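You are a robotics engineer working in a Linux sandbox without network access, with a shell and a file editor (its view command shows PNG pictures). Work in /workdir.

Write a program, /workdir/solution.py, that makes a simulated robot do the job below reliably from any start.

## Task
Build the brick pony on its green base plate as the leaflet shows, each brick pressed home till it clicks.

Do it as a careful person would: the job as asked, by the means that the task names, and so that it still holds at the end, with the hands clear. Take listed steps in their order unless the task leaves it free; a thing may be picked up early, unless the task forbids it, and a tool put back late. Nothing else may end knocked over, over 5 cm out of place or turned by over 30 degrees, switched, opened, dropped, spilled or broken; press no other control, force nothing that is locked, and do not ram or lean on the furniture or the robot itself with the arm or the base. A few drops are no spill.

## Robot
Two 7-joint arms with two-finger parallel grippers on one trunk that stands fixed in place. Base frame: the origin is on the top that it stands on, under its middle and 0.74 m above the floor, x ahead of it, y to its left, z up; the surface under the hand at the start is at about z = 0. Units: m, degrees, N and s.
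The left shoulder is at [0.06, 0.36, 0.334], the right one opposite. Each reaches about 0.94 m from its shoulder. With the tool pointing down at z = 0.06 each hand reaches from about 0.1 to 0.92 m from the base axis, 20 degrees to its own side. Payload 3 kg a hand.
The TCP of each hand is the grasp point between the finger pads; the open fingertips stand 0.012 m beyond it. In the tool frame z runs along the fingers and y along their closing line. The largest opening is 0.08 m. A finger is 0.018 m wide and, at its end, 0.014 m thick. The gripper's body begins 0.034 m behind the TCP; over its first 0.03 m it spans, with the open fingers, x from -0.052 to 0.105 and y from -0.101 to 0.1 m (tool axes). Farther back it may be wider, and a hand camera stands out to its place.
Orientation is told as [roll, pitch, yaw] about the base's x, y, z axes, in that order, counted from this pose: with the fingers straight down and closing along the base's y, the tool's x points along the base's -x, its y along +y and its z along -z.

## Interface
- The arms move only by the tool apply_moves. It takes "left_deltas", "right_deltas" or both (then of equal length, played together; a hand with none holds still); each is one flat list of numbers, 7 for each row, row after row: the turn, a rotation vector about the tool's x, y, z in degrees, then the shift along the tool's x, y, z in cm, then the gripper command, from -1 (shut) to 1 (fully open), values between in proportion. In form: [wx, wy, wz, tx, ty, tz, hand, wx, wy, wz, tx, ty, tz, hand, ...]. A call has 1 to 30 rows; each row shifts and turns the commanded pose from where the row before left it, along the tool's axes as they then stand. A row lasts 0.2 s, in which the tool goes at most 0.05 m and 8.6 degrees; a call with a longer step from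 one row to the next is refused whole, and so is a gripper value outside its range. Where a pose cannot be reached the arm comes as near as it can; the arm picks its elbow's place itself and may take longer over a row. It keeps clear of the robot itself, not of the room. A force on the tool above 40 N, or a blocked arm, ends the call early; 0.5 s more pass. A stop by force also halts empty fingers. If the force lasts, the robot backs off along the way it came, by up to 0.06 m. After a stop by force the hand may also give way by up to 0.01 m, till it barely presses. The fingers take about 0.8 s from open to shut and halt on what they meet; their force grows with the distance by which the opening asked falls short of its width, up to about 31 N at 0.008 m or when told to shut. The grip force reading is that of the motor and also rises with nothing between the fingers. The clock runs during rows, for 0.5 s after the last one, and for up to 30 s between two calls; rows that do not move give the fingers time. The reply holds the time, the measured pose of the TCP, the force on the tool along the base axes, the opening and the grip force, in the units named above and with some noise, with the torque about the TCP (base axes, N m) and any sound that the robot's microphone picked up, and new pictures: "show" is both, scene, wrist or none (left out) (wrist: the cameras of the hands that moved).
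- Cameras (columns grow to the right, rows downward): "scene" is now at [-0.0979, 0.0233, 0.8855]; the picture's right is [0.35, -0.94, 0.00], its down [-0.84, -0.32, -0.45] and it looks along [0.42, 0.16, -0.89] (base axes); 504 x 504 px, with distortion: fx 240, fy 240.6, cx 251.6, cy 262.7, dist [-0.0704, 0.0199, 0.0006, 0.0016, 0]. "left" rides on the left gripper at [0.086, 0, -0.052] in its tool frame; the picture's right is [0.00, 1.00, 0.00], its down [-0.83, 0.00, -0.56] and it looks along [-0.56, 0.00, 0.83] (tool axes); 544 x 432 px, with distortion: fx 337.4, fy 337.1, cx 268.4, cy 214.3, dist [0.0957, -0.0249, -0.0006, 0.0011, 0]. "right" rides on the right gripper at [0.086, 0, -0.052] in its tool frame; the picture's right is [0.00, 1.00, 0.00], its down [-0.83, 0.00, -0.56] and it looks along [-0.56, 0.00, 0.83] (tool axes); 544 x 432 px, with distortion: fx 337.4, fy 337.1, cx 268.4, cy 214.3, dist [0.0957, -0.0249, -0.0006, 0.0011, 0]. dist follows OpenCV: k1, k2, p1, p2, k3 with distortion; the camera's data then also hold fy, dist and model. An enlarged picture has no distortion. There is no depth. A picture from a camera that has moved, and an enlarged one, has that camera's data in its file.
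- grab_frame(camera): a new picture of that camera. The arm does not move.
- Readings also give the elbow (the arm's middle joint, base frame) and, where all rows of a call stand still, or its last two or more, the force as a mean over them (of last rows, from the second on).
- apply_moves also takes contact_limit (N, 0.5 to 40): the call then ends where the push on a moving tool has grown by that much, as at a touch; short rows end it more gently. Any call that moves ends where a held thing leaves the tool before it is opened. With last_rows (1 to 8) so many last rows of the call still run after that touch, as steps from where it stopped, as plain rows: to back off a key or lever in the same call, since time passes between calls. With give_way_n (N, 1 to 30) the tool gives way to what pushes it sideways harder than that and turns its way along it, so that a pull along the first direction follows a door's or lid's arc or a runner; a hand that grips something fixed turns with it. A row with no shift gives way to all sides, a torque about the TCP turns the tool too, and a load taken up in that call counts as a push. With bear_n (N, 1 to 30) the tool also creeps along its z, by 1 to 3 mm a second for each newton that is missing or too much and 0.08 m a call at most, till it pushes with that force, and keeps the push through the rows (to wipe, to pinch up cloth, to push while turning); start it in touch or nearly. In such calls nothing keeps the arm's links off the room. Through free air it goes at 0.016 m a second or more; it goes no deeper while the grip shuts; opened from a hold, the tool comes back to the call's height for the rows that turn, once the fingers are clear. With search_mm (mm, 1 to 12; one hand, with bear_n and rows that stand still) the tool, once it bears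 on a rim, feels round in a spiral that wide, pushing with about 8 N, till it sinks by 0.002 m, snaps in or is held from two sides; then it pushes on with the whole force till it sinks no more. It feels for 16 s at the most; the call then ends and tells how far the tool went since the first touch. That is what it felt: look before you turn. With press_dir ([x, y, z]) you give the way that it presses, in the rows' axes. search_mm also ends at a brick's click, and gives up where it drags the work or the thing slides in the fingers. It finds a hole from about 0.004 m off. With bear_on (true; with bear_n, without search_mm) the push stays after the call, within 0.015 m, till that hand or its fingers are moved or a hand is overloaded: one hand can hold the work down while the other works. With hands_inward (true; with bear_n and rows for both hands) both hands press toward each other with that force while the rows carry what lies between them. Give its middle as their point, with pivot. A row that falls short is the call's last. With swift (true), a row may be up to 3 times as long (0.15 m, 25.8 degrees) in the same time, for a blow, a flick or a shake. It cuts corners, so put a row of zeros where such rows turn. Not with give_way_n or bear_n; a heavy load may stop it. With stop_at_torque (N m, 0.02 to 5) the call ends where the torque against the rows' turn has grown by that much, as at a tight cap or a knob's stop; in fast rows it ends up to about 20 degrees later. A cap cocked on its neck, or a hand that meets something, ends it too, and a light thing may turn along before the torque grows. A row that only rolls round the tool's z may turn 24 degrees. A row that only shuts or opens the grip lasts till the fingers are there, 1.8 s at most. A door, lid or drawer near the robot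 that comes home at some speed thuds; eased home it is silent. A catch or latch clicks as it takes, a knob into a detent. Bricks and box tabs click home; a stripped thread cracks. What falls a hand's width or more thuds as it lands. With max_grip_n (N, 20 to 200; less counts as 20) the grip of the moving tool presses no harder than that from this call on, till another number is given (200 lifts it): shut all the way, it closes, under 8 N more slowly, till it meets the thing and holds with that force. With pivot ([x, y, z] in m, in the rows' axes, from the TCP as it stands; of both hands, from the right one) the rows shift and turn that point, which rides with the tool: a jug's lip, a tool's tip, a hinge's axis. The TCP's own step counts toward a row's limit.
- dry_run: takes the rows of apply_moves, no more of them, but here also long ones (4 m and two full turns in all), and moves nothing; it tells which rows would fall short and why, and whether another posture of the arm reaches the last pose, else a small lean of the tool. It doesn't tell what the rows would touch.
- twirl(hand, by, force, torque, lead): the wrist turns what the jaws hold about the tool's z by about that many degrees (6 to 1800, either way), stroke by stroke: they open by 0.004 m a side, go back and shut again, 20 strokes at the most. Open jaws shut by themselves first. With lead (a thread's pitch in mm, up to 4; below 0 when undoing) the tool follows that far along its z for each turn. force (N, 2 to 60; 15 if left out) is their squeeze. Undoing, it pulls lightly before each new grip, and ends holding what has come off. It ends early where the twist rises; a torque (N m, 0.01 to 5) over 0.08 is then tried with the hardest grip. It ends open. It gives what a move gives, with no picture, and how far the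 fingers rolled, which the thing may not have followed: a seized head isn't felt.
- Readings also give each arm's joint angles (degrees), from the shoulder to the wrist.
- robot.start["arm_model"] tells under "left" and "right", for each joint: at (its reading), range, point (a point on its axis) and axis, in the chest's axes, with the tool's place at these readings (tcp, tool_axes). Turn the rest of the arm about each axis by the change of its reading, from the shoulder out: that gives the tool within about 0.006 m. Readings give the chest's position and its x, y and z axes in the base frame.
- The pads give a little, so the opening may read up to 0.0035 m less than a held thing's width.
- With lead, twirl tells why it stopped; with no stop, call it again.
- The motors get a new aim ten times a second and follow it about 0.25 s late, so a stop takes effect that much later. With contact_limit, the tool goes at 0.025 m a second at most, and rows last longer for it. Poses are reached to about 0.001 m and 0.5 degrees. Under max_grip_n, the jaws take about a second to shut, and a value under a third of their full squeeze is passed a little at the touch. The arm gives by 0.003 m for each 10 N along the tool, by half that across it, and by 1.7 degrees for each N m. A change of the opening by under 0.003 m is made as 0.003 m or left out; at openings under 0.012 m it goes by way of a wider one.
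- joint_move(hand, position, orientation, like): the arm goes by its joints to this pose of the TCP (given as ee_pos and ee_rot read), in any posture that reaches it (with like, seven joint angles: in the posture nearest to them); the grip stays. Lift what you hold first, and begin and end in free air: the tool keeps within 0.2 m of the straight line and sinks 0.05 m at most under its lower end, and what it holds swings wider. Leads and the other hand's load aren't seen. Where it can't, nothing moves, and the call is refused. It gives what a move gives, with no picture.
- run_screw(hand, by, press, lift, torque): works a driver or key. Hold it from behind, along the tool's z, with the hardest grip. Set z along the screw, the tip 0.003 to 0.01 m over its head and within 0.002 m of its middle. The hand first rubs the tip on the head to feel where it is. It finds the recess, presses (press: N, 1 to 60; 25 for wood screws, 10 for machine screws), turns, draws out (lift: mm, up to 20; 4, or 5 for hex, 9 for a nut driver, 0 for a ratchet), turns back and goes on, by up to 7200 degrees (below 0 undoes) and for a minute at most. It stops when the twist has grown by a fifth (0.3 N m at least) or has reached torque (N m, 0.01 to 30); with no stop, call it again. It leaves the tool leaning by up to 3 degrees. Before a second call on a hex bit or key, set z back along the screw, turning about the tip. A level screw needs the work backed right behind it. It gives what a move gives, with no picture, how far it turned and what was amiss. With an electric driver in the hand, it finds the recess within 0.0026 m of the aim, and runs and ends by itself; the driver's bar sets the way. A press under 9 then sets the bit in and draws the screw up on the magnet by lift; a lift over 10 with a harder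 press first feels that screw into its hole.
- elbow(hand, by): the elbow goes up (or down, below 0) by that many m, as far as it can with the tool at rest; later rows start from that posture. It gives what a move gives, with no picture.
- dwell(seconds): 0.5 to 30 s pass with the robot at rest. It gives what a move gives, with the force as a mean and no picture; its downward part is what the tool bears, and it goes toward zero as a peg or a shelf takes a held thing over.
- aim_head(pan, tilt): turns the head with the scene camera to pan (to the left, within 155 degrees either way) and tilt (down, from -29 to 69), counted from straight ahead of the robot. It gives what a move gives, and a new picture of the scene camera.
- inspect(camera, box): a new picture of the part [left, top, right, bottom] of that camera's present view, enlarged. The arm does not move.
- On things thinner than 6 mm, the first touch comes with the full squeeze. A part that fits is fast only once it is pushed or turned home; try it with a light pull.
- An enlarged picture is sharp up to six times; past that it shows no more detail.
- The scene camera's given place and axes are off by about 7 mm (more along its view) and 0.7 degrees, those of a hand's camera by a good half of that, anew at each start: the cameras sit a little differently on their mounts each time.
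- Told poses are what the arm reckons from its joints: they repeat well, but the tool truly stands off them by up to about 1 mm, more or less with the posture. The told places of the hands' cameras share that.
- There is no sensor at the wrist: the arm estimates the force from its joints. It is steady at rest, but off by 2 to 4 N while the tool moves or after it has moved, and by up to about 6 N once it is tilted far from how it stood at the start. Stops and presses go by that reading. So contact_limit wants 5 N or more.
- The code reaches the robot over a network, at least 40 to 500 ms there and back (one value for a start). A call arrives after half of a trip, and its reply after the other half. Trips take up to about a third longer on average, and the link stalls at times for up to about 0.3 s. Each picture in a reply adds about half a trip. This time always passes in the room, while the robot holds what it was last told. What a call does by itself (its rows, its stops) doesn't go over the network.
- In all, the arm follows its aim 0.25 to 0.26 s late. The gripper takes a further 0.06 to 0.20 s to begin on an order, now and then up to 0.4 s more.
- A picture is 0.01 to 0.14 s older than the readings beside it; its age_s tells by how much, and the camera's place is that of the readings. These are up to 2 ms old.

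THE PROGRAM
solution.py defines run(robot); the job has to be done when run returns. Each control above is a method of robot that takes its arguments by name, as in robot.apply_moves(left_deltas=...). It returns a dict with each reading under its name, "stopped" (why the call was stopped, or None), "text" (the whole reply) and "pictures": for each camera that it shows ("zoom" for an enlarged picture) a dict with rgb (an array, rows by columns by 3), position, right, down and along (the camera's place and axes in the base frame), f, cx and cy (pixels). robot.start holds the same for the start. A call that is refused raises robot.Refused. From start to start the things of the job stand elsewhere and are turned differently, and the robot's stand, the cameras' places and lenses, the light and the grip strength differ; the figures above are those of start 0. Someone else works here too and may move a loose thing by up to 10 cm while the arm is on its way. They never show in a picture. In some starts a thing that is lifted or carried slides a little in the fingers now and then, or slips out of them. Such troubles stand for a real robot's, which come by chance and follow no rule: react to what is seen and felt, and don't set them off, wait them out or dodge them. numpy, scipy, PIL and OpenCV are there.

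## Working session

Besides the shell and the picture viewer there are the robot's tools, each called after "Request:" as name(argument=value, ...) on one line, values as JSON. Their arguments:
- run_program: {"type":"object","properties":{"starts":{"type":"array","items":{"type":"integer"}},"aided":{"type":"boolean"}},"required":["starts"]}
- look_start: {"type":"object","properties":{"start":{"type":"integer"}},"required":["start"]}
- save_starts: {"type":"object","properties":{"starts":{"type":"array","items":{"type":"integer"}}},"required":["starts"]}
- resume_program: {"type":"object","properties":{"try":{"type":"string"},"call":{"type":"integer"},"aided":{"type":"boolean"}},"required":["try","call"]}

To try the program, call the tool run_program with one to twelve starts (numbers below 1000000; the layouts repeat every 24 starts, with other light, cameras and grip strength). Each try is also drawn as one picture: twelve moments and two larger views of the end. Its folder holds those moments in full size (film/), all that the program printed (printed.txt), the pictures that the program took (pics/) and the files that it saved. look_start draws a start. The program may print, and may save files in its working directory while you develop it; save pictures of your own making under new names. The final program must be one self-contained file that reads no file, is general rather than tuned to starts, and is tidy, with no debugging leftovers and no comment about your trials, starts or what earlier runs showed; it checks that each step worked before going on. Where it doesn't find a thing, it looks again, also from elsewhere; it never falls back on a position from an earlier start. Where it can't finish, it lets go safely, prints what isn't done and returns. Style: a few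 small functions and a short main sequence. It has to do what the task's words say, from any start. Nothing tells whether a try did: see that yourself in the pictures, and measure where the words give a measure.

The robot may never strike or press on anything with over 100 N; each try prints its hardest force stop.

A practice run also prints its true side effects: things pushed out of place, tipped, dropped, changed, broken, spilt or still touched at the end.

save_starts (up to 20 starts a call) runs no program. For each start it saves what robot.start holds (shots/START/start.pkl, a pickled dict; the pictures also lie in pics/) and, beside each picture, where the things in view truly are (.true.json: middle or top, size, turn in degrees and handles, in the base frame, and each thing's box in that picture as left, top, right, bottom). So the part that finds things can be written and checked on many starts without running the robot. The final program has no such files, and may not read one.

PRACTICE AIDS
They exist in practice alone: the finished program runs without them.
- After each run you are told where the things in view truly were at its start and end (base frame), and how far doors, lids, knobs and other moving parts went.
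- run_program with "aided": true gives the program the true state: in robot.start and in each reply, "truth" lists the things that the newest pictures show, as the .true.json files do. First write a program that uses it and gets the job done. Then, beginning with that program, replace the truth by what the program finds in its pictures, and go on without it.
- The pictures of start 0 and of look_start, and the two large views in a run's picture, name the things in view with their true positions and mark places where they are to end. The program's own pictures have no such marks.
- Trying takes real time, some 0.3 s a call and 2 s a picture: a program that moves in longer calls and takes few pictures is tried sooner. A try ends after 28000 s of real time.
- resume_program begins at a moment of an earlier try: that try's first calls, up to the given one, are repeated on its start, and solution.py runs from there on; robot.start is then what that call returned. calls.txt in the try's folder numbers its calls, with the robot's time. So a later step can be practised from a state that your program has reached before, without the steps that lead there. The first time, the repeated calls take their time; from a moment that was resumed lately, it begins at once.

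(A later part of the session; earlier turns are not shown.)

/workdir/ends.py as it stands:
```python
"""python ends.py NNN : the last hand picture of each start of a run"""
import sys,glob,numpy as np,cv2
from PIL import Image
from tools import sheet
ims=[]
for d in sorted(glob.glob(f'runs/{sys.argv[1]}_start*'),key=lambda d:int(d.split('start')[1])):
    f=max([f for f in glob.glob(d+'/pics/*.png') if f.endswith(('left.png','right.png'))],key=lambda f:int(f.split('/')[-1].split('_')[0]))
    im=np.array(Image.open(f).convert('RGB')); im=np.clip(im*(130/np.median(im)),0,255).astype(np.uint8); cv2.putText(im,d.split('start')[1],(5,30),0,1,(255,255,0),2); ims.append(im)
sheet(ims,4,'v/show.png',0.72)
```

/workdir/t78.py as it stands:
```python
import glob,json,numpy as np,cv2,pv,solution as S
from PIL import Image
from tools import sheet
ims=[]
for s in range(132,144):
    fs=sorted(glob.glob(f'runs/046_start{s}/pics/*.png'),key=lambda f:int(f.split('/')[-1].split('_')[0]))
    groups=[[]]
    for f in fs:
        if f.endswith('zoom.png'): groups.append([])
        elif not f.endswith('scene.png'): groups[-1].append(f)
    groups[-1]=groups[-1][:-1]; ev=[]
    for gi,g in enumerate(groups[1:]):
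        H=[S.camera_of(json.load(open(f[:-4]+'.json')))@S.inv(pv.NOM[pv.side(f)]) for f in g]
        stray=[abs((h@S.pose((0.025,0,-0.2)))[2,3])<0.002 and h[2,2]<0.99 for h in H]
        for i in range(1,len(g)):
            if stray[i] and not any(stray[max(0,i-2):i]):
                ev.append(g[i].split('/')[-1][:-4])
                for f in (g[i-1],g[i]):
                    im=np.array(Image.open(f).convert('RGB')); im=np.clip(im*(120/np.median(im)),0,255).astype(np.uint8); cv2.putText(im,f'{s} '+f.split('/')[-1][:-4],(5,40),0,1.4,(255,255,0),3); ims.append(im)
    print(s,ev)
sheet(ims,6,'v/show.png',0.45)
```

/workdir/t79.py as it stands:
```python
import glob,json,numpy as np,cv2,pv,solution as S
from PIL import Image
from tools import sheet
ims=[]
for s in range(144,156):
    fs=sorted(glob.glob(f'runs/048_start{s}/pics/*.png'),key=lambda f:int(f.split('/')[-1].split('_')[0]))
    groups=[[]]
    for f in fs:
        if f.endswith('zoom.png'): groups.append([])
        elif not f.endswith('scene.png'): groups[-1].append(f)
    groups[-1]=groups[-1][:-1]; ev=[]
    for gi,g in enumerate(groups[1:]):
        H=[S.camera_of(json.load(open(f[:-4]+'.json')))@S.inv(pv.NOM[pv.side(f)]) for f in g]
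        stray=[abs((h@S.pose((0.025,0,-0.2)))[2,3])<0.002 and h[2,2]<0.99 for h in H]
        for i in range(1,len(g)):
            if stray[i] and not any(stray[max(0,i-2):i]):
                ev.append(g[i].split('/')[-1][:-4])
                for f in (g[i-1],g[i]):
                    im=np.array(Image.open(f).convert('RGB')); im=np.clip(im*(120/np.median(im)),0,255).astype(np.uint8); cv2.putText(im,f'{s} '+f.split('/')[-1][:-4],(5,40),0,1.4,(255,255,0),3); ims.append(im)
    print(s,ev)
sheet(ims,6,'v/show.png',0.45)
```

Request:
run_program(starts=[168,169,170,171,172,173,174,175,176,177,178,179])

```text
start 168: the program ran to its end; ended at 1377 s after 660 calls; force stops 0; side effects: none; picture: runs/055_start168/film.png
truly, at the start (base frame, m): green base plate middle [0.072, 0.21, 0.005], turned 1.0 degrees; orange round brick middle [0.4, 0.135, 0.012], turned -102.0 degrees; red round brick middle [0.465, 0.188, 0.012], turned -171.0 degrees; brown two-by-two brick middle [0.288, 0.391, 0.012], turned -32.0 degrees; white two-by-two brick middle [0.16, -0.012, 0.012], turned 124.0 degrees; white two-by-two brick middle [0.198, -0.201, 0.012], turned 48.0 degrees; white two-by-six brick middle [0.184, 0.078, 0.012], turned 80.0 degrees; white two-by-three brick middle [0.302, 0.279, 0.012], turned 128.0 degrees; blue two-by-two brick middle [0.26, 0.081, 0.012], turned -58.0 degrees; white two-by-two brick middle [0.464, 0.345, 0.012], turned -8.0 degrees; pink two-by-two sloped brick middle [0.3, 0.64, 0.012], turned 67.0 degrees; yellow two-by-two building tile middle [0.37, 0.027, 0.003], turned -171.0 degrees; white two-by-two brick middle [0.374, 0.229, 0.012], turned 58.0 degrees; pink two-by-two sloped brick middle [0.424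, 0.422, 0.012], turned -2.0 degrees; white one-by-two brick middle [0.373, 0.602, 0.012], turned -2.0 degrees; white two-by-two sloped brick middle [0.107, -0.072, 0.012], turned -44.0 degrees
truly, at the end (base frame, m): green base plate middle [0.259, 0.039, 0.005], turned -1.0 degrees; orange round brick middle [0.322, 0.006, 0.018], turned -91.0 degrees; red round brick middle [0.195, 0.072, 0.018], turned 179.0 degrees; white two-by-two brick middle [0.291, 0.039, 0.095], turned -1.0 degrees; white two-by-six brick middle [0.259, 0.039, 0.057], turned 179.0 degrees; white two-by-three brick middle [0.219, 0.04, 0.076], turned 179.0 degrees; blue two-by-two brick middle [0.259, 0.04, 0.076], turned -1.0 degrees; white two-by-two brick middle [0.291, 0.039, 0.076], turned -1.0 degrees; pink two-by-two sloped brick middle [0.275, 0.039, 0.133], turned 179.0 degrees; yellow two-by-two building tile middle [0.259, 0.04, 0.086], turned 179.0 degrees; white two-by-three brick middle [0.299, 0.039, 0.114], turned 179.0 degrees; pink two-by-two sloped brick middle [0.195, 0.041, 0.095], turned 179.0 degrees; white one-by-two brick middle [0.299, 0.039, 0.133], turned -91.0 degrees; white two-by-two sloped brick middle [0.323, 0.038, 0.133], turned -1.0 degrees; pink two-by-two building plate middle [0.291, 0.039, 0.146], turned -1.0 degrees; white round brick middle [0.299, 0.031, 0.159], turned -4.0 degrees

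start 169: the program ran to its end; ended at 1555 s after 735 calls; force stops 1, the hardest at 40 N; side effects: none; picture: runs/055_start169/film.png
truly, at the start (base frame, m): green base plate middle [0.304, 0.082, 0.005], turned 78.0 degrees; red round brick middle [0.427, -0.011, 0.012], turned -46.0 degrees; brown two-by-two brick middle [0.115, 0.131, 0.012], turned 125.0 degrees; brown two-by-two brick middle [0.367, 0.257, 0.012], turned 109.0 degrees; white two-by-two brick middle [0.226, -0.065, 0.012], turned -22.0 degrees; white two-by-two brick middle [0.392, -0.07, 0.012], turned -147.0 degrees; white two-by-six brick middle [0.188, -0.213, 0.012], turned 134.0 degrees; white two-by-three brick middle [0.177, 0.222, 0.012], turned -5.0 degrees; blue two-by-two brick middle [0.316, -0.091, 0.012], turned 92.0 degrees; white two-by-two brick middle [0.488, 0.474, 0.012], turned -16.0 degrees; pink two-by-two sloped brick middle [0.173, 0.292, 0.012], turned -25.0 degrees; yellow two-by-two building tile middle [0.422, -0.29, 0.003], turned 141.0 degrees; white two-by-two brick middle [0.284, 0.375, 0.012], turned -35.0 degrees; white two-by-three brick middle [0.497, 0.381, 0.012], turned -157.0 degrees; pink two-by-two sloped brick middle [0.404, 0.34, 0.012], turned 64.0 degrees; white one-by-two brick middle [0.236, 0.268, 0.012], turned 167.0 degrees
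truly, at the end (base frame, m): green base plate middle [0.299, 0.082, 0.005], turned 76.0 degrees; red round brick middle [0.252, 0.028, 0.018], turned -104.0 degrees; brown two-by-two brick middle [0.306, 0.113, 0.018], turned 166.0 degrees; brown two-by-two brick middle [0.291, 0.051, 0.018], turned 76.0 degrees; white two-by-two brick middle [0.306, 0.113, 0.037], turned -14.0 degrees; white two-by-two brick middle [0.291, 0.051, 0.037], turned -104.0 degrees; white two-by-six brick middle [0.299, 0.082, 0.057], turned 76.0 degrees; white two-by-three brick middle [0.309, 0.121, 0.114], turned 76.0 degrees; blue two-by-two brick middle [0.299, 0.082, 0.076], turned 76.0 degrees; white two-by-two brick middle [0.307, 0.113, 0.076], turned -104.0 degrees; pink two-by-two sloped brick middle [0.303, 0.098, 0.133], turned -104.0 degrees; yellow two-by-two building tile middle [0.299, 0.082, 0.086], turned -104.0 degrees; white two-by-two brick middle [0.307, 0.113, 0.095], turned -104.0 degrees; white two-by-three brick middle [0.289, 0.043, 0.076], turned -104.0 degrees; pink two-by-two sloped brick middle [0.284, 0.02, 0.095], turned -104.0 degrees; white one-by-two brick middle [0.309, 0.121, 0.133], turned 166.0 degrees

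start 170: the program ran to its end; ended at 1211 s after 661 calls; force stops 0; side effects: none; picture: runs/055_start170/film.png
truly, at the start (base frame, m): green base plate middle [0.398, -0.106, 0.005], turned 16.0 degrees; orange round brick middle [0.474, 0.049, 0.012], turned -33.0 degrees; red round brick middle [0.254, -0.101, 0.012], turned 36.0 degrees; brown two-by-two brick middle [0.393, 0.115, 0.012], turned -36.0 degrees; brown two-by-two brick middle [0.367, 0.176, 0.012], turned -141.0 degrees; white two-by-two brick middle [0.196, -0.255, 0.012], turned 126.0 degrees; white two-by-two brick middle [0.432, -0.228, 0.012], turned -46.0 degrees; white two-by-six brick middle [0.24, -0.173, 0.012], turned -169.0 degrees; white two-by-three brick middle [0.334, 0.315, 0.012], turned 14.0 degrees; blue two-by-two brick middle [0.177, 0.004, 0.012], turned -61.0 degrees; white two-by-two brick middle [0.467, 0.229, 0.012], turned 40.0 degrees; pink two-by-two sloped brick middle [0.203, 0.186, 0.012], turned -48.0 degrees; yellow two-by-two building tile middle [0.415, -0.342, 0.003], turned -144.0 degrees; white two-by-two brick middle [0.06, 0.138, 0.012], turned 53.0 degrees; white two-by-three brick middle [0.295, 0.1, 0.012], turned -23.0 degrees; pink two-by-two sloped brick middle [0.299, 0.221, 0.012], turned 113.0 degrees
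truly, at the end (base frame, m): green base plate middle [0.402, -0.106, 0.005], turned 16.0 degrees; orange round brick middle [0.473, -0.119, 0.018], turned -74.0 degrees; red round brick middle [0.332, -0.093, 0.018], turned 16.0 degrees; brown two-by-two brick middle [0.372, -0.115, 0.018], turned 16.0 degrees; brown two-by-two brick middle [0.433, -0.097, 0.018], turned -164.0 degrees; white two-by-two brick middle [0.433, -0.097, 0.076], turned -74.0 degrees; white two-by-two brick middle [0.372, -0.115, 0.037], turned 16.0 degrees; white two-by-six brick middle [0.402, -0.106, 0.057], turned -164.0 degrees; white two-by-three brick middle [0.441, -0.094, 0.114], turned 16.0 degrees; blue two-by-two brick middle [0.402, -0.106, 0.076], turned -74.0 degrees; white two-by-two brick middle [0.433, -0.097, 0.037], turned 106.0 degrees; pink two-by-two sloped brick middle [0.341, -0.124, 0.095], turned -164.0 degrees; yellow two-by-two building tile middle [0.402, -0.106, 0.086], turned -74.0 degrees; white two-by-two brick middle [0.433, -0.097, 0.095], turned 16.0 degrees; white two-by-three brick middle [0.364, -0.117, 0.076], turned 16.0 degrees; pink two-by-two sloped brick middle [0.418, -0.101, 0.133], turned -164.0 degrees

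start 171: the program ran to its end; ended at 1657 s after 759 calls; force stops 0; side effects: none; picture: runs/055_start171/film.png
truly, at the start (base frame, m): green base plate middle [0.408, -0.104, 0.005], turned -5.0 degrees; orange round brick middle [0.391, 0.379, 0.012], turned 69.0 degrees; red round brick middle [0.136, 0.048, 0.012], turned 61.0 degrees; brown two-by-two brick middle [0.347, 0.488, 0.012], turned -114.0 degrees; brown two-by-two brick middle [0.372, 0.059, 0.012], turned 12.0 degrees; white two-by-two brick middle [0.014, -0.151, 0.012], turned -3.0 degrees; white two-by-two brick middle [0.128, -0.147, 0.012], turned 71.0 degrees; white two-by-six brick middle [0.228, 0.061, 0.012], turned 169.0 degrees; white two-by-three brick middle [0.105, 0.187, 0.012], turned -11.0 degrees; blue two-by-two brick middle [0.275, -0.021, 0.012], turned 101.0 degrees; white two-by-two brick middle [0.464, 0.206, 0.012], turned 132.0 degrees; yellow two-by-two building tile middle [0.267, -0.075, 0.003], turned 64.0 degrees; white two-by-two brick middle [0.219, 0.338, 0.012], turned 13.0 degrees; white two-by-three brick middle [0.323, 0.433, 0.012], turned 0.0 degrees; pink two-by-two sloped brick middle [0.475, 0.36, 0.012], turned -17.0 degrees; white one-by-two brick middle [0.379, 0.233, 0.012], turned 78.0 degrees
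truly, at the end (base frame, m): green base plate middle [0.41, -0.107, 0.005], turned -4.0 degrees; orange round brick middle [0.348, -0.071, 0.018], turned -4.0 degrees; red round brick middle [0.471, -0.143, 0.018], turned -94.0 degrees; brown two-by-two brick middle [0.378, -0.105, 0.018], turned 176.0 degrees; white two-by-two brick middle [0.378, -0.104, 0.037], turned -94.0 degrees; white two-by-six brick middle [0.41, -0.107, 0.057], turned 176.0 degrees; white two-by-three brick middle [0.45, -0.109, 0.076], turned -4.0 degrees; pink two-by-two sloped brick middle [0.473, -0.111, 0.095], turned -4.0 degrees; white one-by-two brick middle [0.37, -0.103, 0.133], turned 86.0 degrees; white two-by-two sloped brick middle [0.346, -0.102, 0.133], turned 176.0 degrees; pink two-by-two building plate middle [0.378, -0.104, 0.146], turned -94.0 degrees; white round brick middle [0.369, -0.111, 0.159], turned 112.0 degrees; white round brick middle [0.371, -0.095, 0.159], turned -43.0 degrees

start 172: the program ran to its end; ended at 1840 s after 837 calls; force stops 0; side effects: none; picture: runs/055_start172/film.png
truly, at the start (base frame, m): green base plate middle [0.297, -0.187, 0.005], turned -78.0 degrees; orange round brick middle [0.45, 0.111, 0.012], turned -92.0 degrees; red round brick middle [0.24, -0.061, 0.012], turned 167.0 degrees; brown two-by-two brick middle [0.182, 0.086, 0.012], turned 165.0 degrees; brown two-by-two brick middle [0.241, 0.307, 0.012], turned 29.0 degrees; white two-by-two brick middle [0.307, -0.449, 0.012], turned 81.0 degrees; white two-by-two brick middle [0.175, -0.361, 0.012], turned 124.0 degrees; white two-by-three brick middle [0.304, -0.04, 0.012], turned -142.0 degrees; blue two-by-two brick middle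 [0.282, -0.546, 0.012], turned -161.0 degrees; white two-by-two brick middle [0.361, 0.313, 0.012], turned -112.0 degrees; pink two-by-two sloped brick middle [0.308, -0.322, 0.012], turned -6.0 degrees; yellow two-by-two building tile middle [0.438, -0.158, 0.003], turned -172.0 degrees; white two-by-two brick middle [0.455, -0.036, 0.012], turned -59.0 degrees; white two-by-three brick middle [0.355, 0.048, 0.012], turned -171.0 degrees; pink two-by-two sloped brick middle [0.07, -0.131, 0.012], turned 112.0 degrees; white one-by-two brick middle [0.387, 0.128, 0.012], turned 25.0 degrees
truly, at the end (base frame, m): green base plate middle [0.299, -0.189, 0.005], turned -81.0 degrees; orange round brick middle [0.32, -0.12, 0.018], turned -81.0 degrees; red round brick middle [0.278, -0.257, 0.018], turned -171.0 degrees; brown two-by-two brick middle [0.304, -0.22, 0.018], turned -171.0 degrees; brown two-by-two brick middle [0.294, -0.157, 0.018], turned 99.0 degrees; white two-by-two brick middle [0.294, -0.157, 0.076], turned 99.0 degrees; white two-by-two brick middle [0.294, -0.157, 0.095], turned -81.0 degrees; white two-by-six brick middle [0.299, -0.189, 0.057], turned 99.0 degrees; white two-by-three brick middle [0.293, -0.149, 0.114], turned -81.0 degrees; blue two-by-two brick middle [0.299, -0.189, 0.076], turned -81.0 degrees; white two-by-two brick middle [0.294, -0.157, 0.037], turned -171.0 degrees; pink two-by-two sloped brick middle [0.309, -0.252, 0.095], turned -81.0 degrees; yellow two-by-two building tile middle [0.299, -0.189, 0.086], turned 99.0 degrees; white two-by-two brick middle [0.304, -0.22, 0.037], turned -171.0 degrees; white two-by-three brick middle [0.306, -0.228, 0.076], turned 99.0 degrees; pink two-by-two sloped brick middle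 [0.297, -0.173, 0.133], turned -81.0 degrees

start 173: the program ran to its end; ended at 1326 s after 675 calls; force stops 0; side effects: none; picture: runs/055_start173/film.png
truly, at the start (base frame, m): green base plate middle [0.255, -0.028, 0.005], turned -63.0 degrees; orange round brick middle [0.476, 0.098, 0.012], turned -18.0 degrees; red round brick middle [0.366, 0.474, 0.012], turned -21.0 degrees; brown two-by-two brick middle [0.232, 0.178, 0.012], turned 45.0 degrees; brown two-by-two brick middle [0.441, 0.269, 0.012], turned 78.0 degrees; white two-by-two brick middle [0.405, -0.277, 0.012], turned 114.0 degrees; white two-by-two brick middle [0.308, -0.25, 0.012], turned 22.0 degrees; white two-by-six brick middle [0.251, -0.356, 0.012], turned 92.0 degrees; white two-by-three brick middle [0.369, 0.039, 0.012], turned 82.0 degrees; blue two-by-two brick middle [0.424, -0.207, 0.012], turned -58.0 degrees; white two-by-two brick middle [0.456, 0.004, 0.012], turned 174.0 degrees; pink two-by-two sloped brick middle [0.222, -0.264, 0.012], turned 22.0 degrees; yellow two-by-two building tile middle [0.337, -0.47, 0.003], turned 147.0 degrees; white two-by-two brick middle [0.496, 0.378, 0.012], turned -72.0 degrees; pink two-by-two sloped brick middle [0.085, -0.025, 0.012], turned -83.0 degrees; white one-by-two brick middle [0.403, 0.131, 0.012], turned -138.0 degrees
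truly, at the end (base frame, m): green base plate middle [0.254, -0.033, 0.005], turned -61.0 degrees; orange round brick middle [0.251, 0.038, 0.018], turned -61.0 degrees; red round brick middle [0.256, -0.104, 0.018], turned -151.0 degrees; brown two-by-two brick middle [0.238, -0.005, 0.018], turned 29.0 degrees; brown two-by-two brick middle [0.269, -0.061, 0.018], turned 29.0 degrees; white two-by-two brick middle [0.269, -0.061, 0.037], turned 119.0 degrees; white two-by-two brick middle [0.238, -0.005, 0.095], turned 29.0 degrees; white two-by-six brick middle [0.254, -0.033, 0.057], turned 119.0 degrees; white two-by-three brick middle [0.273, -0.068, 0.076], turned 119.0 degrees; blue two-by-two brick middle [0.254, -0.033, 0.076], turned -61.0 degrees; white two-by-two brick middle [0.238, -0.005, 0.037], turned -61.0 degrees; pink two-by-two sloped brick middle [0.285, -0.089, 0.095], turned -61.0 degrees; yellow two-by-two building tile middle [0.254, -0.033, 0.086], turned 119.0 degrees; white two-by-two brick middle [0.238, -0.005, 0.076], turned -151.0 degrees; white two-by-three brick middle [0.235, 0.002, 0.114], turned -61.0 degrees; pink two-by-two sloped brick middle [0.246, -0.019, 0.133], turned -61.0 degrees

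start 174: the program ran to its end; ended at 1977 s after 880 calls; force stops 0; side effects: none; picture: runs/055_start174/film.png
truly, at the start (base frame, m): green base plate middle [0.306, 0.141, 0.005], turned -92.0 degrees; orange round brick middle [0.235, 0.329, 0.012], turned -8.0 degrees; brown two-by-two brick middle [0.432, 0.059, 0.012], turned 96.0 degrees; white two-by-two brick middle [0.198, -0.285, 0.012], turned 116.0 degrees; white two-by-two brick middle [0.31, -0.266, 0.012], turned -163.0 degrees; white two-by-six brick middle [0.399, -0.185, 0.012], turned 23.0 degrees; white two-by-three brick middle [0.326, 0.415, 0.012], turned 34.0 degrees; blue two-by-two brick middle [0.263, -0.194, 0.012], turned -10.0 degrees; pink two-by-two sloped brick middle [0.283, -0.013, 0.012], turned 71.0 degrees; yellow two-by-two building tile middle [0.33, -0.101, 0.003], turned 82.0 degrees; white two-by-two brick middle [0.079, 0.14, 0.012], turned -115.0 degrees; white two-by-three brick middle [0.409, 0.144, 0.012], turned 77.0 degrees; pink two-by-two sloped brick middle [0.192, 0.153, 0.012], turned -130.0 degrees; white one-by-two brick middle [0.424, 0.4, 0.012], turned 79.0 degrees; white two-by-two sloped brick middle [0.161, -0.188, 0.012], turned -37.0 degrees; pink two-by-two building plate middle [0.434, -0.003, 0.005], turned 90.0 degrees
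truly, at the end (base frame, m): green base plate middle [0.308, 0.145, 0.005], turned -93.0 degrees; red round brick middle [0.272, 0.083, 0.018], turned 87.0 degrees; brown two-by-two brick middle [0.309, 0.177, 0.018], turned 87.0 degrees; brown two-by-two brick middle [0.306, 0.113, 0.018], turned -3.0 degrees; white two-by-two brick middle [0.309, 0.177, 0.037], turned 87.0 degrees; white two-by-six brick middle [0.308, 0.145, 0.057], turned 87.0 degrees; white two-by-three brick middle [0.31, 0.185, 0.114], turned -93.0 degrees; blue two-by-two brick middle [0.308, 0.145, 0.076], turned -3.0 degrees; white two-by-two brick middle [0.309, 0.177, 0.095], turned -93.0 degrees; pink two-by-two sloped brick middle [0.309, 0.161, 0.133], turned -93.0 degrees; yellow two-by-two building tile middle [0.308, 0.145, 0.086], turned 87.0 degrees; white two-by-two brick middle [0.309, 0.177, 0.076], turned 177.0 degrees; white two-by-three brick middle [0.306, 0.105, 0.076], turned -93.0 degrees; pink two-by-two sloped brick middle [0.304, 0.081, 0.095], turned -93.0 degrees; white one-by-two brick middle [0.31, 0.185, 0.133], turned 177.0 degrees; white two-by-two sloped brick middle [0.311, 0.209, 0.133], turned 87.0 degrees

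start 175: the program ran to its end; ended at 1835 s after 886 calls; force stops 1, the hardest at 40 N; side effects: none; picture: runs/055_start175/film.png
truly, at the start (base frame, m): green base plate middle [0.331, -0.252, 0.005], turned -97.0 degrees; orange round brick middle [0.436, 0.125, 0.012], turned -107.0 degrees; red round brick middle [0.094, -0.008, 0.012], turned -12.0 degrees; brown two-by-two brick middle [0.151, 0.154, 0.012], turned 57.0 degrees; brown two-by-two brick middle [0.321, 0.184, 0.012], turned -8.0 degrees; white two-by-two brick middle [0.043, -0.218, 0.012], turned 162.0 degrees; white two-by-six brick middle [0.197, -0.275, 0.012], turned 179.0 degrees; white two-by-three brick middle [0.218, 0.305, 0.012], turned 136.0 degrees; blue two-by-two brick middle [0.174, -0.364, 0.012], turned -93.0 degrees; white two-by-two brick middle [0.384, 0.081, 0.012], turned -175.0 degrees; pink two-by-two sloped brick middle [0.15, -0.091, 0.012], turned -6.0 degrees; yellow two-by-two building tile middle [0.189, -0.21, 0.003], turned 106.0 degrees; white two-by-two brick middle [0.374, 0.019, 0.012], turned 123.0 degrees; white two-by-three brick middle [0.216, -0.132, 0.012], turned -1.0 degrees; pink two-by-two sloped brick middle [0.419, -0.104, 0.012], turned -22.0 degrees; white one-by-two brick middle [0.282, 0.082, 0.012], turned 78.0 degrees
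truly, at the end (base frame, m): green base plate middle [0.38, -0.124, 0.005], turned -98.0 degrees; orange round brick middle [0.421, -0.065, 0.018], turned -98.0 degrees; red round brick middle [0.339, -0.182, 0.018], turned -98.0 degrees; brown two-by-two brick middle [0.384, -0.092, 0.018], turned -8.0 degrees; brown two-by-two brick middle [0.375, -0.155, 0.018], turned -98.0 degrees; white two-by-two brick middle [0.385, -0.092, 0.095], turned 171.0 degrees; white two-by-six brick middle [0.38, -0.124, 0.057], turned -98.0 degrees; white two-by-three brick middle [0.386, -0.084, 0.114], turned -98.0 degrees; blue two-by-two brick middle [0.38, -0.124, 0.076], turned -8.0 degrees; white two-by-two brick middle [0.384, -0.092, 0.037], turned 171.0 degrees; pink two-by-two sloped brick middle [0.383, -0.108, 0.133], turned -99.0 degrees; yellow two-by-two building tile middle [0.38, -0.124, 0.086], turned 82.0 degrees; white two-by-two brick middle [0.375, -0.155, 0.037], turned 81.0 degrees; white two-by-three brick middle [0.374, -0.163, 0.076], turned 82.0 degrees; pink two-by-two sloped brick middle [0.37, -0.187, 0.095], turned -99.0 degrees; white one-by-two brick middle [0.386, -0.084, 0.133], turned -9.0 degrees

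start 176: the program ran to its end; ended at 2021 s after 900 calls; force stops 0; side effects: none; picture: runs/055_start176/film.png
truly, at the start (base frame, m): green base plate middle [0.377, 0.176, 0.005], turned -6.0 degrees; orange round brick middle [0.219, 0.359, 0.012], turned -14.0 degrees; red round brick middle [0.457, 0.319, 0.012], turned 100.0 degrees; brown two-by-two brick middle [0.232, 0.289, 0.012], turned -81.0 degrees; brown two-by-two brick middle [0.332, 0.504, 0.012], turned 162.0 degrees; white two-by-two brick middle [0.239, 0.122, 0.012], turned -50.0 degrees; white two-by-two brick middle [0.431, 0.043, 0.012], turned -26.0 degrees; white two-by-six brick middle [0.273, -0.092, 0.012], turned -110.0 degrees; white two-by-three brick middle [0.284, 0.595, 0.012], turned -48.0 degrees; blue two-by-two brick middle [0.112, -0.237, 0.012], turned -7.0 degrees; white two-by-two brick middle [0.174, 0.26, 0.012], turned -124.0 degrees; pink two-by-two sloped brick middle [0.388, 0.451, 0.012], turned -85.0 degrees; yellow two-by-two building tile middle [0.154, 0.097, 0.003], turned -39.0 degrees; white two-by-three brick middle [0.35, 0.075, 0.012], turned 179.0 degrees; pink two-by-two sloped brick middle [0.319, 0.316, 0.012], turned 36.0 degrees; white one-by-two brick middle [0.316, 0.262, 0.012], turned -172.0 degrees
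truly, at the end (base frame, m): green base plate middle [0.38, 0.176, 0.005], turned -5.0 degrees; orange round brick middle [0.319, 0.214, 0.018], turned -5.0 degrees; red round brick middle [0.44, 0.139, 0.018], turned 85.0 degrees; brown two-by-two brick middle [0.348, 0.179, 0.018], turned -5.0 degrees; white two-by-two brick middle [0.348, 0.179, 0.037], turned -95.0 degrees; white two-by-six brick middle [0.379, 0.176, 0.057], turned 175.0 degrees; white two-by-three brick middle [0.419, 0.173, 0.076], turned 175.0 degrees; pink two-by-two sloped brick middle [0.443, 0.171, 0.095], turned -5.0 degrees; pink two-by-two sloped brick middle [0.364, 0.178, 0.133], turned -5.0 degrees; white two-by-two sloped brick middle [0.316, 0.182, 0.133], turned 175.0 degrees; pink two-by-two building plate middle [0.348, 0.179, 0.146], turned 175.0 degrees; white round brick middle [0.34, 0.188, 0.159], turned 122.0 degrees; white round brick middle [0.339, 0.172, 0.159], turned -7.0 degrees

start 177: the program ran to its end; ended at 1280 s after 659 calls; force stops 0; side effects: none; picture: runs/055_start177/film.png
truly, at the start (base frame, m): green base plate middle [0.303, -0.113, 0.005], turned -180.0 degrees; orange round brick middle [0.437, -0.08, 0.012], turned 155.0 degrees; red round brick middle [0.461, 0.188, 0.012], turned -93.0 degrees; brown two-by-two brick middle [0.191, 0.07, 0.012], turned -124.0 degrees; brown two-by-two brick middle [0.262, 0.108, 0.012], turned -150.0 degrees; white two-by-two brick middle [0.08, -0.107, 0.012], turned 59.0 degrees; white two-by-two brick middle [0.294, -0.257, 0.012], turned -123.0 degrees; white two-by-six brick middle [0.353, -0.478, 0.012], turned -1.0 degrees; white two-by-three brick middle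 [0.108, -0.039, 0.012], turned 16.0 degrees; blue two-by-two brick middle [0.438, -0.243, 0.012], turned 152.0 degrees; white two-by-two brick middle [0.479, -0.143, 0.012], turned 24.0 degrees; pink two-by-two sloped brick middle [0.218, 0.224, 0.012], turned -153.0 degrees; yellow two-by-two building tile middle [0.226, -0.231, 0.003], turned 37.0 degrees; white two-by-two brick middle [0.395, 0.178, 0.012], turned -110.0 degrees; white two-by-three brick middle [0.331, 0.036, 0.012], turned 72.0 degrees; pink two-by-two sloped brick middle [0.131, 0.16, 0.012], turned 143.0 degrees
truly, at the end (base frame, m): green base plate middle [0.3, -0.108, 0.005], turned -179.0 degrees; orange round brick middle [0.364, -0.139, 0.018], turned -179.0 degrees; red round brick middle [0.235, -0.077, 0.018], turned -89.0 degrees; brown two-by-two brick middle [0.268, -0.109, 0.018], turned -179.0 degrees; white two-by-two brick middle [0.332, -0.108, 0.095], turned -89.0 degrees; white two-by-two brick middle [0.332, -0.108, 0.076], turned -89.0 degrees; white two-by-six brick middle [0.3, -0.108, 0.057], turned 1.0 degrees; white two-by-three brick middle [0.34, -0.107, 0.114], turned 1.0 degrees; blue two-by-two brick middle [0.3, -0.108, 0.076], turned -179.0 degrees; pink two-by-two sloped brick middle [0.316, -0.108, 0.134], turned -179.0 degrees; yellow two-by-two building tile middle [0.3, -0.108, 0.087], turned 1.0 degrees; white two-by-three brick middle [0.26, -0.109, 0.076], turned 1.0 degrees; pink two-by-two sloped brick middle [0.236, -0.109, 0.095], turned -179.0 degrees; white two-by-two sloped brick middle [0.364, -0.107, 0.133], turned 1.0 degrees; pink two-by-two building plate middle [0.333, -0.107, 0.146], turned 91.0 degrees; white round brick middle [0.341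, -0.115, 0.159], turned 87.0 degrees

start 178: the program ran to its end; ended at 1575 s after 837 calls; force stops 1, the hardest at 40 N; side effects: none; picture: runs/055_start178/film.png
truly, at the start (base frame, m): green base plate middle [0.396, -0.26, 0.005], turned 55.0 degrees; orange round brick middle [0.251, 0.272, 0.012], turned -93.0 degrees; red round brick middle [0.273, -0.043, 0.012], turned -13.0 degrees; brown two-by-two brick middle [0.387, 0.004, 0.012], turned 23.0 degrees; brown two-by-two brick middle [0.44, 0.242, 0.012], turned 51.0 degrees; white two-by-two brick middle [0.135, 0.057, 0.012], turned 78.0 degrees; white two-by-six brick middle [0.232, 0.017, 0.012], turned 170.0 degrees; white two-by-three brick middle [0.326, 0.213, 0.012], turned 26.0 degrees; blue two-by-two brick middle [0.312, -0.12, 0.012], turned -24.0 degrees; white two-by-two brick middle [0.392, 0.407, 0.012], turned 142.0 degrees; pink two-by-two sloped brick middle [0.319, 0.088, 0.012], turned 175.0 degrees; yellow two-by-two building tile middle [0.2, 0.125, 0.003], turned 21.0 degrees; white two-by-two brick middle [0.195, 0.191, 0.012], turned -36.0 degrees; white two-by-three brick middle [0.322, 0.337, 0.012], turned -78.0 degrees; pink two-by-two sloped brick middle [0.48, 0.143, 0.012], turned 51.0 degrees; white one-by-two brick middle [0.252, 0.388, 0.012], turned 111.0 degrees
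truly, at the end (base frame, m): green base plate middle [0.408, -0.16, 0.005], turned 52.0 degrees; orange round brick middle [0.473, -0.129, 0.018], turned 142.0 degrees; red round brick middle [0.344, -0.191, 0.018], turned -38.0 degrees; brown two-by-two brick middle [0.388, -0.185, 0.018], turned 52.0 degrees; brown two-by-two brick middle [0.428, -0.134, 0.018], turned 52.0 degrees; white two-by-two brick middle [0.428, -0.134, 0.076], turned -38.0 degrees; white two-by-two brick middle [0.428, -0.134, 0.095], turned -128.0 degrees; white two-by-six brick middle [0.408, -0.16, 0.057], turned -128.0 degrees; white two-by-three brick middle [0.384, -0.191, 0.076], turned 52.0 degrees; blue two-by-two brick middle [0.408, -0.16, 0.076], turned 52.0 degrees; white two-by-two brick middle [0.428, -0.134, 0.037], turned 52.0 degrees; pink two-by-two sloped brick middle [0.418, -0.147, 0.133], turned -128.0 degrees; yellow two-by-two building tile middle [0.408, -0.16, 0.087], turned -38.0 degrees; white two-by-two brick middle [0.388, -0.185, 0.037], turned -128.0 degrees; white two-by-three brick middle [0.433, -0.128, 0.114], turned -128.0 degrees; pink two-by-two sloped brick middle [0.369, -0.21, 0.095], turned -128.0 degrees

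start 179: the program ran to its end; ended at 1439 s after 759 calls; force stops 1, the hardest at 44 N; side effects: none; picture: runs/055_start179/film.png
truly, at the start (base frame, m): green base plate middle [0.188, 0.164, 0.005], turned 22.0 degrees; orange round brick middle [0.271, -0.103, 0.012], turned 169.0 degrees; red round brick middle [0.492, 0.255, 0.012], turned 77.0 degrees; brown two-by-two brick middle [0.344, 0.183, 0.012], turned 90.0 degrees; brown two-by-two brick middle [0.356, 0.092, 0.012], turned -172.0 degrees; white two-by-two brick middle [0.207, -0.448, 0.012], turned -92.0 degrees; white two-by-two brick middle [0.218, -0.184, 0.012], turned 116.0 degrees; white two-by-six brick middle [0.422, -0.409, 0.012], turned -11.0 degrees; white two-by-three brick middle [0.412, 0.019, 0.012], turned 59.0 degrees; blue two-by-two brick middle [0.347, -0.285, 0.012], turned -122.0 degrees; white two-by-two brick middle [0.329, 0.359, 0.012], turned -57.0 degrees; pink two-by-two sloped brick middle [0.248, 0.451, 0.012], turned -38.0 degrees; yellow two-by-two building tile middle [0.22, -0.258, 0.003], turned 53.0 degrees; white two-by-two brick middle [0.214, 0.351, 0.012], turned 134.0 degrees; white two-by-three brick middle [0.11, -0.04, 0.012], turned 84.0 degrees; pink two-by-two sloped brick middle [0.476, 0.48, 0.012], turned -155.0 degrees
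truly, at the end (base frame, m): green base plate middle [0.227, -0.003, 0.005], turned 20.0 degrees; orange round brick middle [0.298, -0.011, 0.018], turned -160.0 degrees; red round brick middle [0.156, 0.005, 0.018], turned 110.0 degrees; brown two-by-two brick middle [0.257, 0.008, 0.018], turned 20.0 degrees; brown two-by-two brick middle [0.197, -0.014, 0.018], turned -160.0 degrees; white two-by-two brick middle [0.257, 0.008, 0.076], turned -70.0 degrees; white two-by-two brick middle [0.197, -0.014, 0.037], turned 110.0 degrees; white two-by-six brick middle [0.227, -0.003, 0.057], turned 20.0 degrees; white two-by-three brick middle [0.19, -0.017, 0.076], turned 20.0 degrees; blue two-by-two brick middle [0.227, -0.003, 0.076], turned -160.0 degrees; white two-by-two brick middle [0.257, 0.008, 0.037], turned -70.0 degrees; pink two-by-two sloped brick middle [0.242, 0.003, 0.133], turned -160.0 degrees; yellow two-by-two building tile middle [0.227, -0.003, 0.086], turned 20.0 degrees; white two-by-two brick middle [0.257, 0.008, 0.095], turned -160.0 degrees; white two-by-three brick middle [0.265, 0.011, 0.114], turned 20.0 degrees; pink two-by-two sloped brick middle [0.167, -0.025, 0.095], turned -160.0 degrees
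```

```bash
cd /workdir && export OMP_NUM_THREADS=1; ls -d runs/05[5-9]* | tr '\n' ' '; echo; cmp solution.py runs/055_start179/solution.py && echo same; grep -n -E "log\(|#DBG|pickle|open\(" solution.py; cat runs/055_*/printed.txt; mkdir -p old55; cp p_*.py solution.py old55/; python ends.py 055; cp v/show.png v/a.png; sed -e 's/range(132,144)/range(168,180)/; s/046_start/055_start/' t78.py > t79.py && python t79.py
```

```text
runs/055_start168 runs/055_start169 runs/055_start170 runs/055_start171 runs/055_start172 runs/055_start173 runs/055_start174 runs/055_start175 runs/055_start176 runs/055_start177 runs/055_start178 runs/055_start179 
same
166:        gx, gy = (cv2.Scharr(np.log(self.smooth), cv2.CV_32F, *axis) / 32 for axis in ((1, 0), (0, 1)))
360:    red, blue, light = np.moveaxis(tint(np.log(small + 12.0)), -1, 0)
366:    seen = tint(np.log(cv2.blur(view.smooth, (3, 3)) / (around + np.float32(12))))
424:    own, ground = (np.median(tint(np.log(view.smooth[part])), 0) for part in (blob, ring))
168 []
169 []
170 []
171 ['124_left', '203_left']
172 []
173 ['271_right']
174 []
175 ['402_right', '713_right', '745_left', '773_right', '801_left', '879_left', '912_right']
176 ['167_left', '438_left', '688_left', '778_left']
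177 []
178 ['788_left']
179 ['208_right', '249_right']
```

View /workdir/v/a.png

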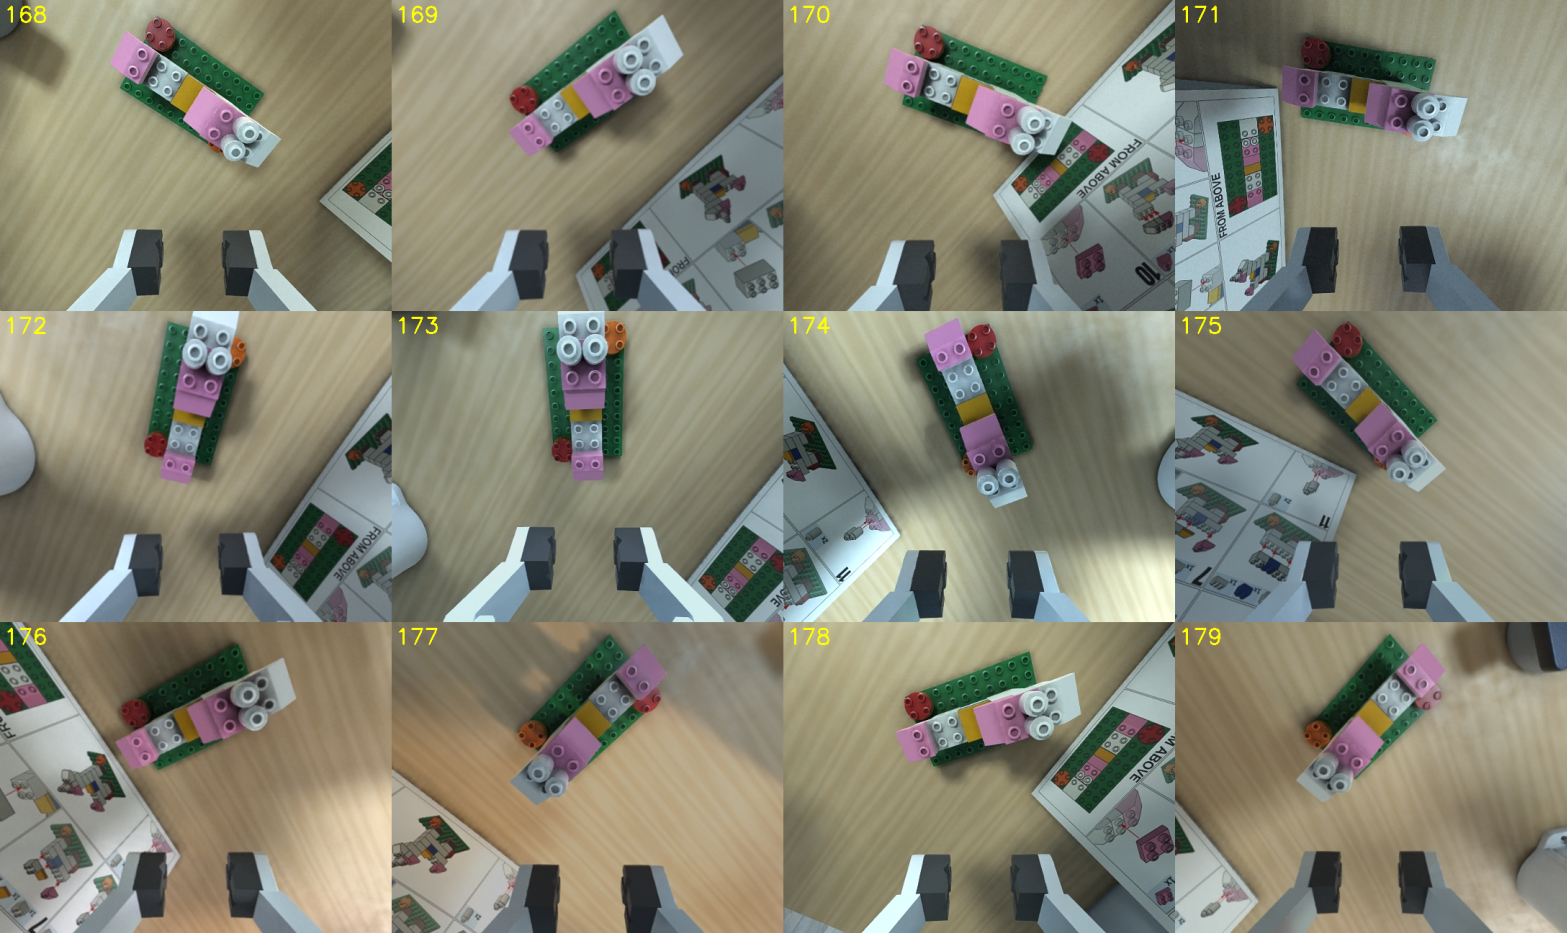

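View /workdir/v/show.png

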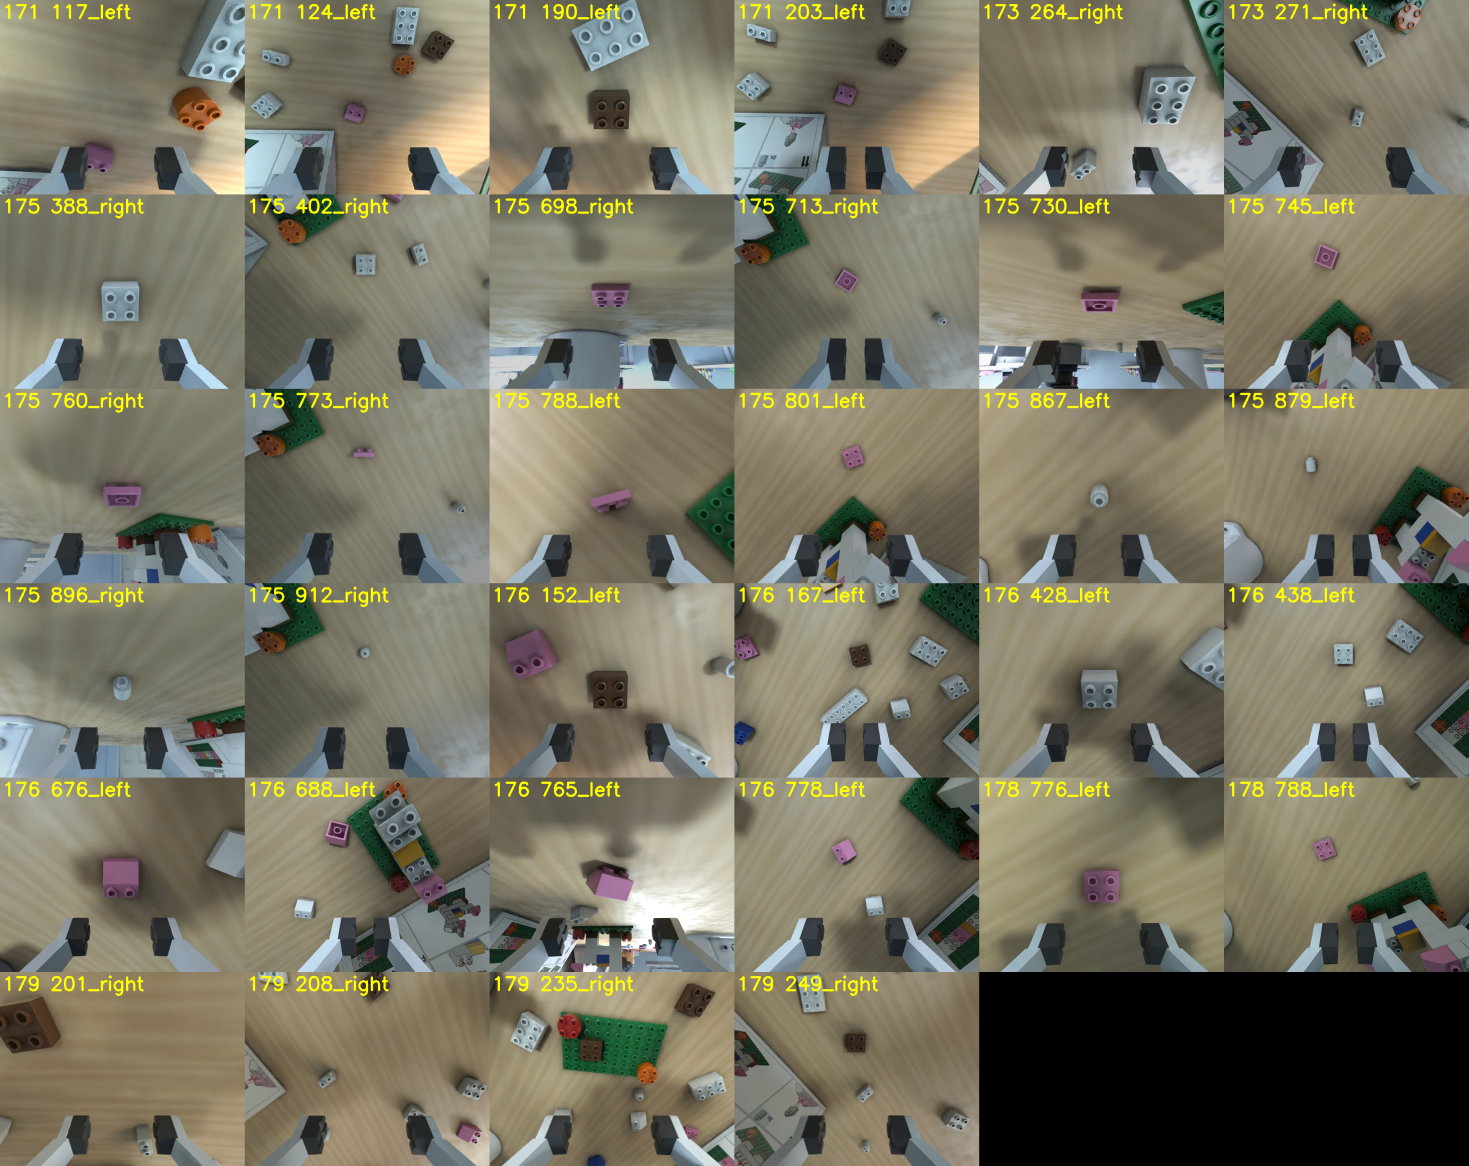

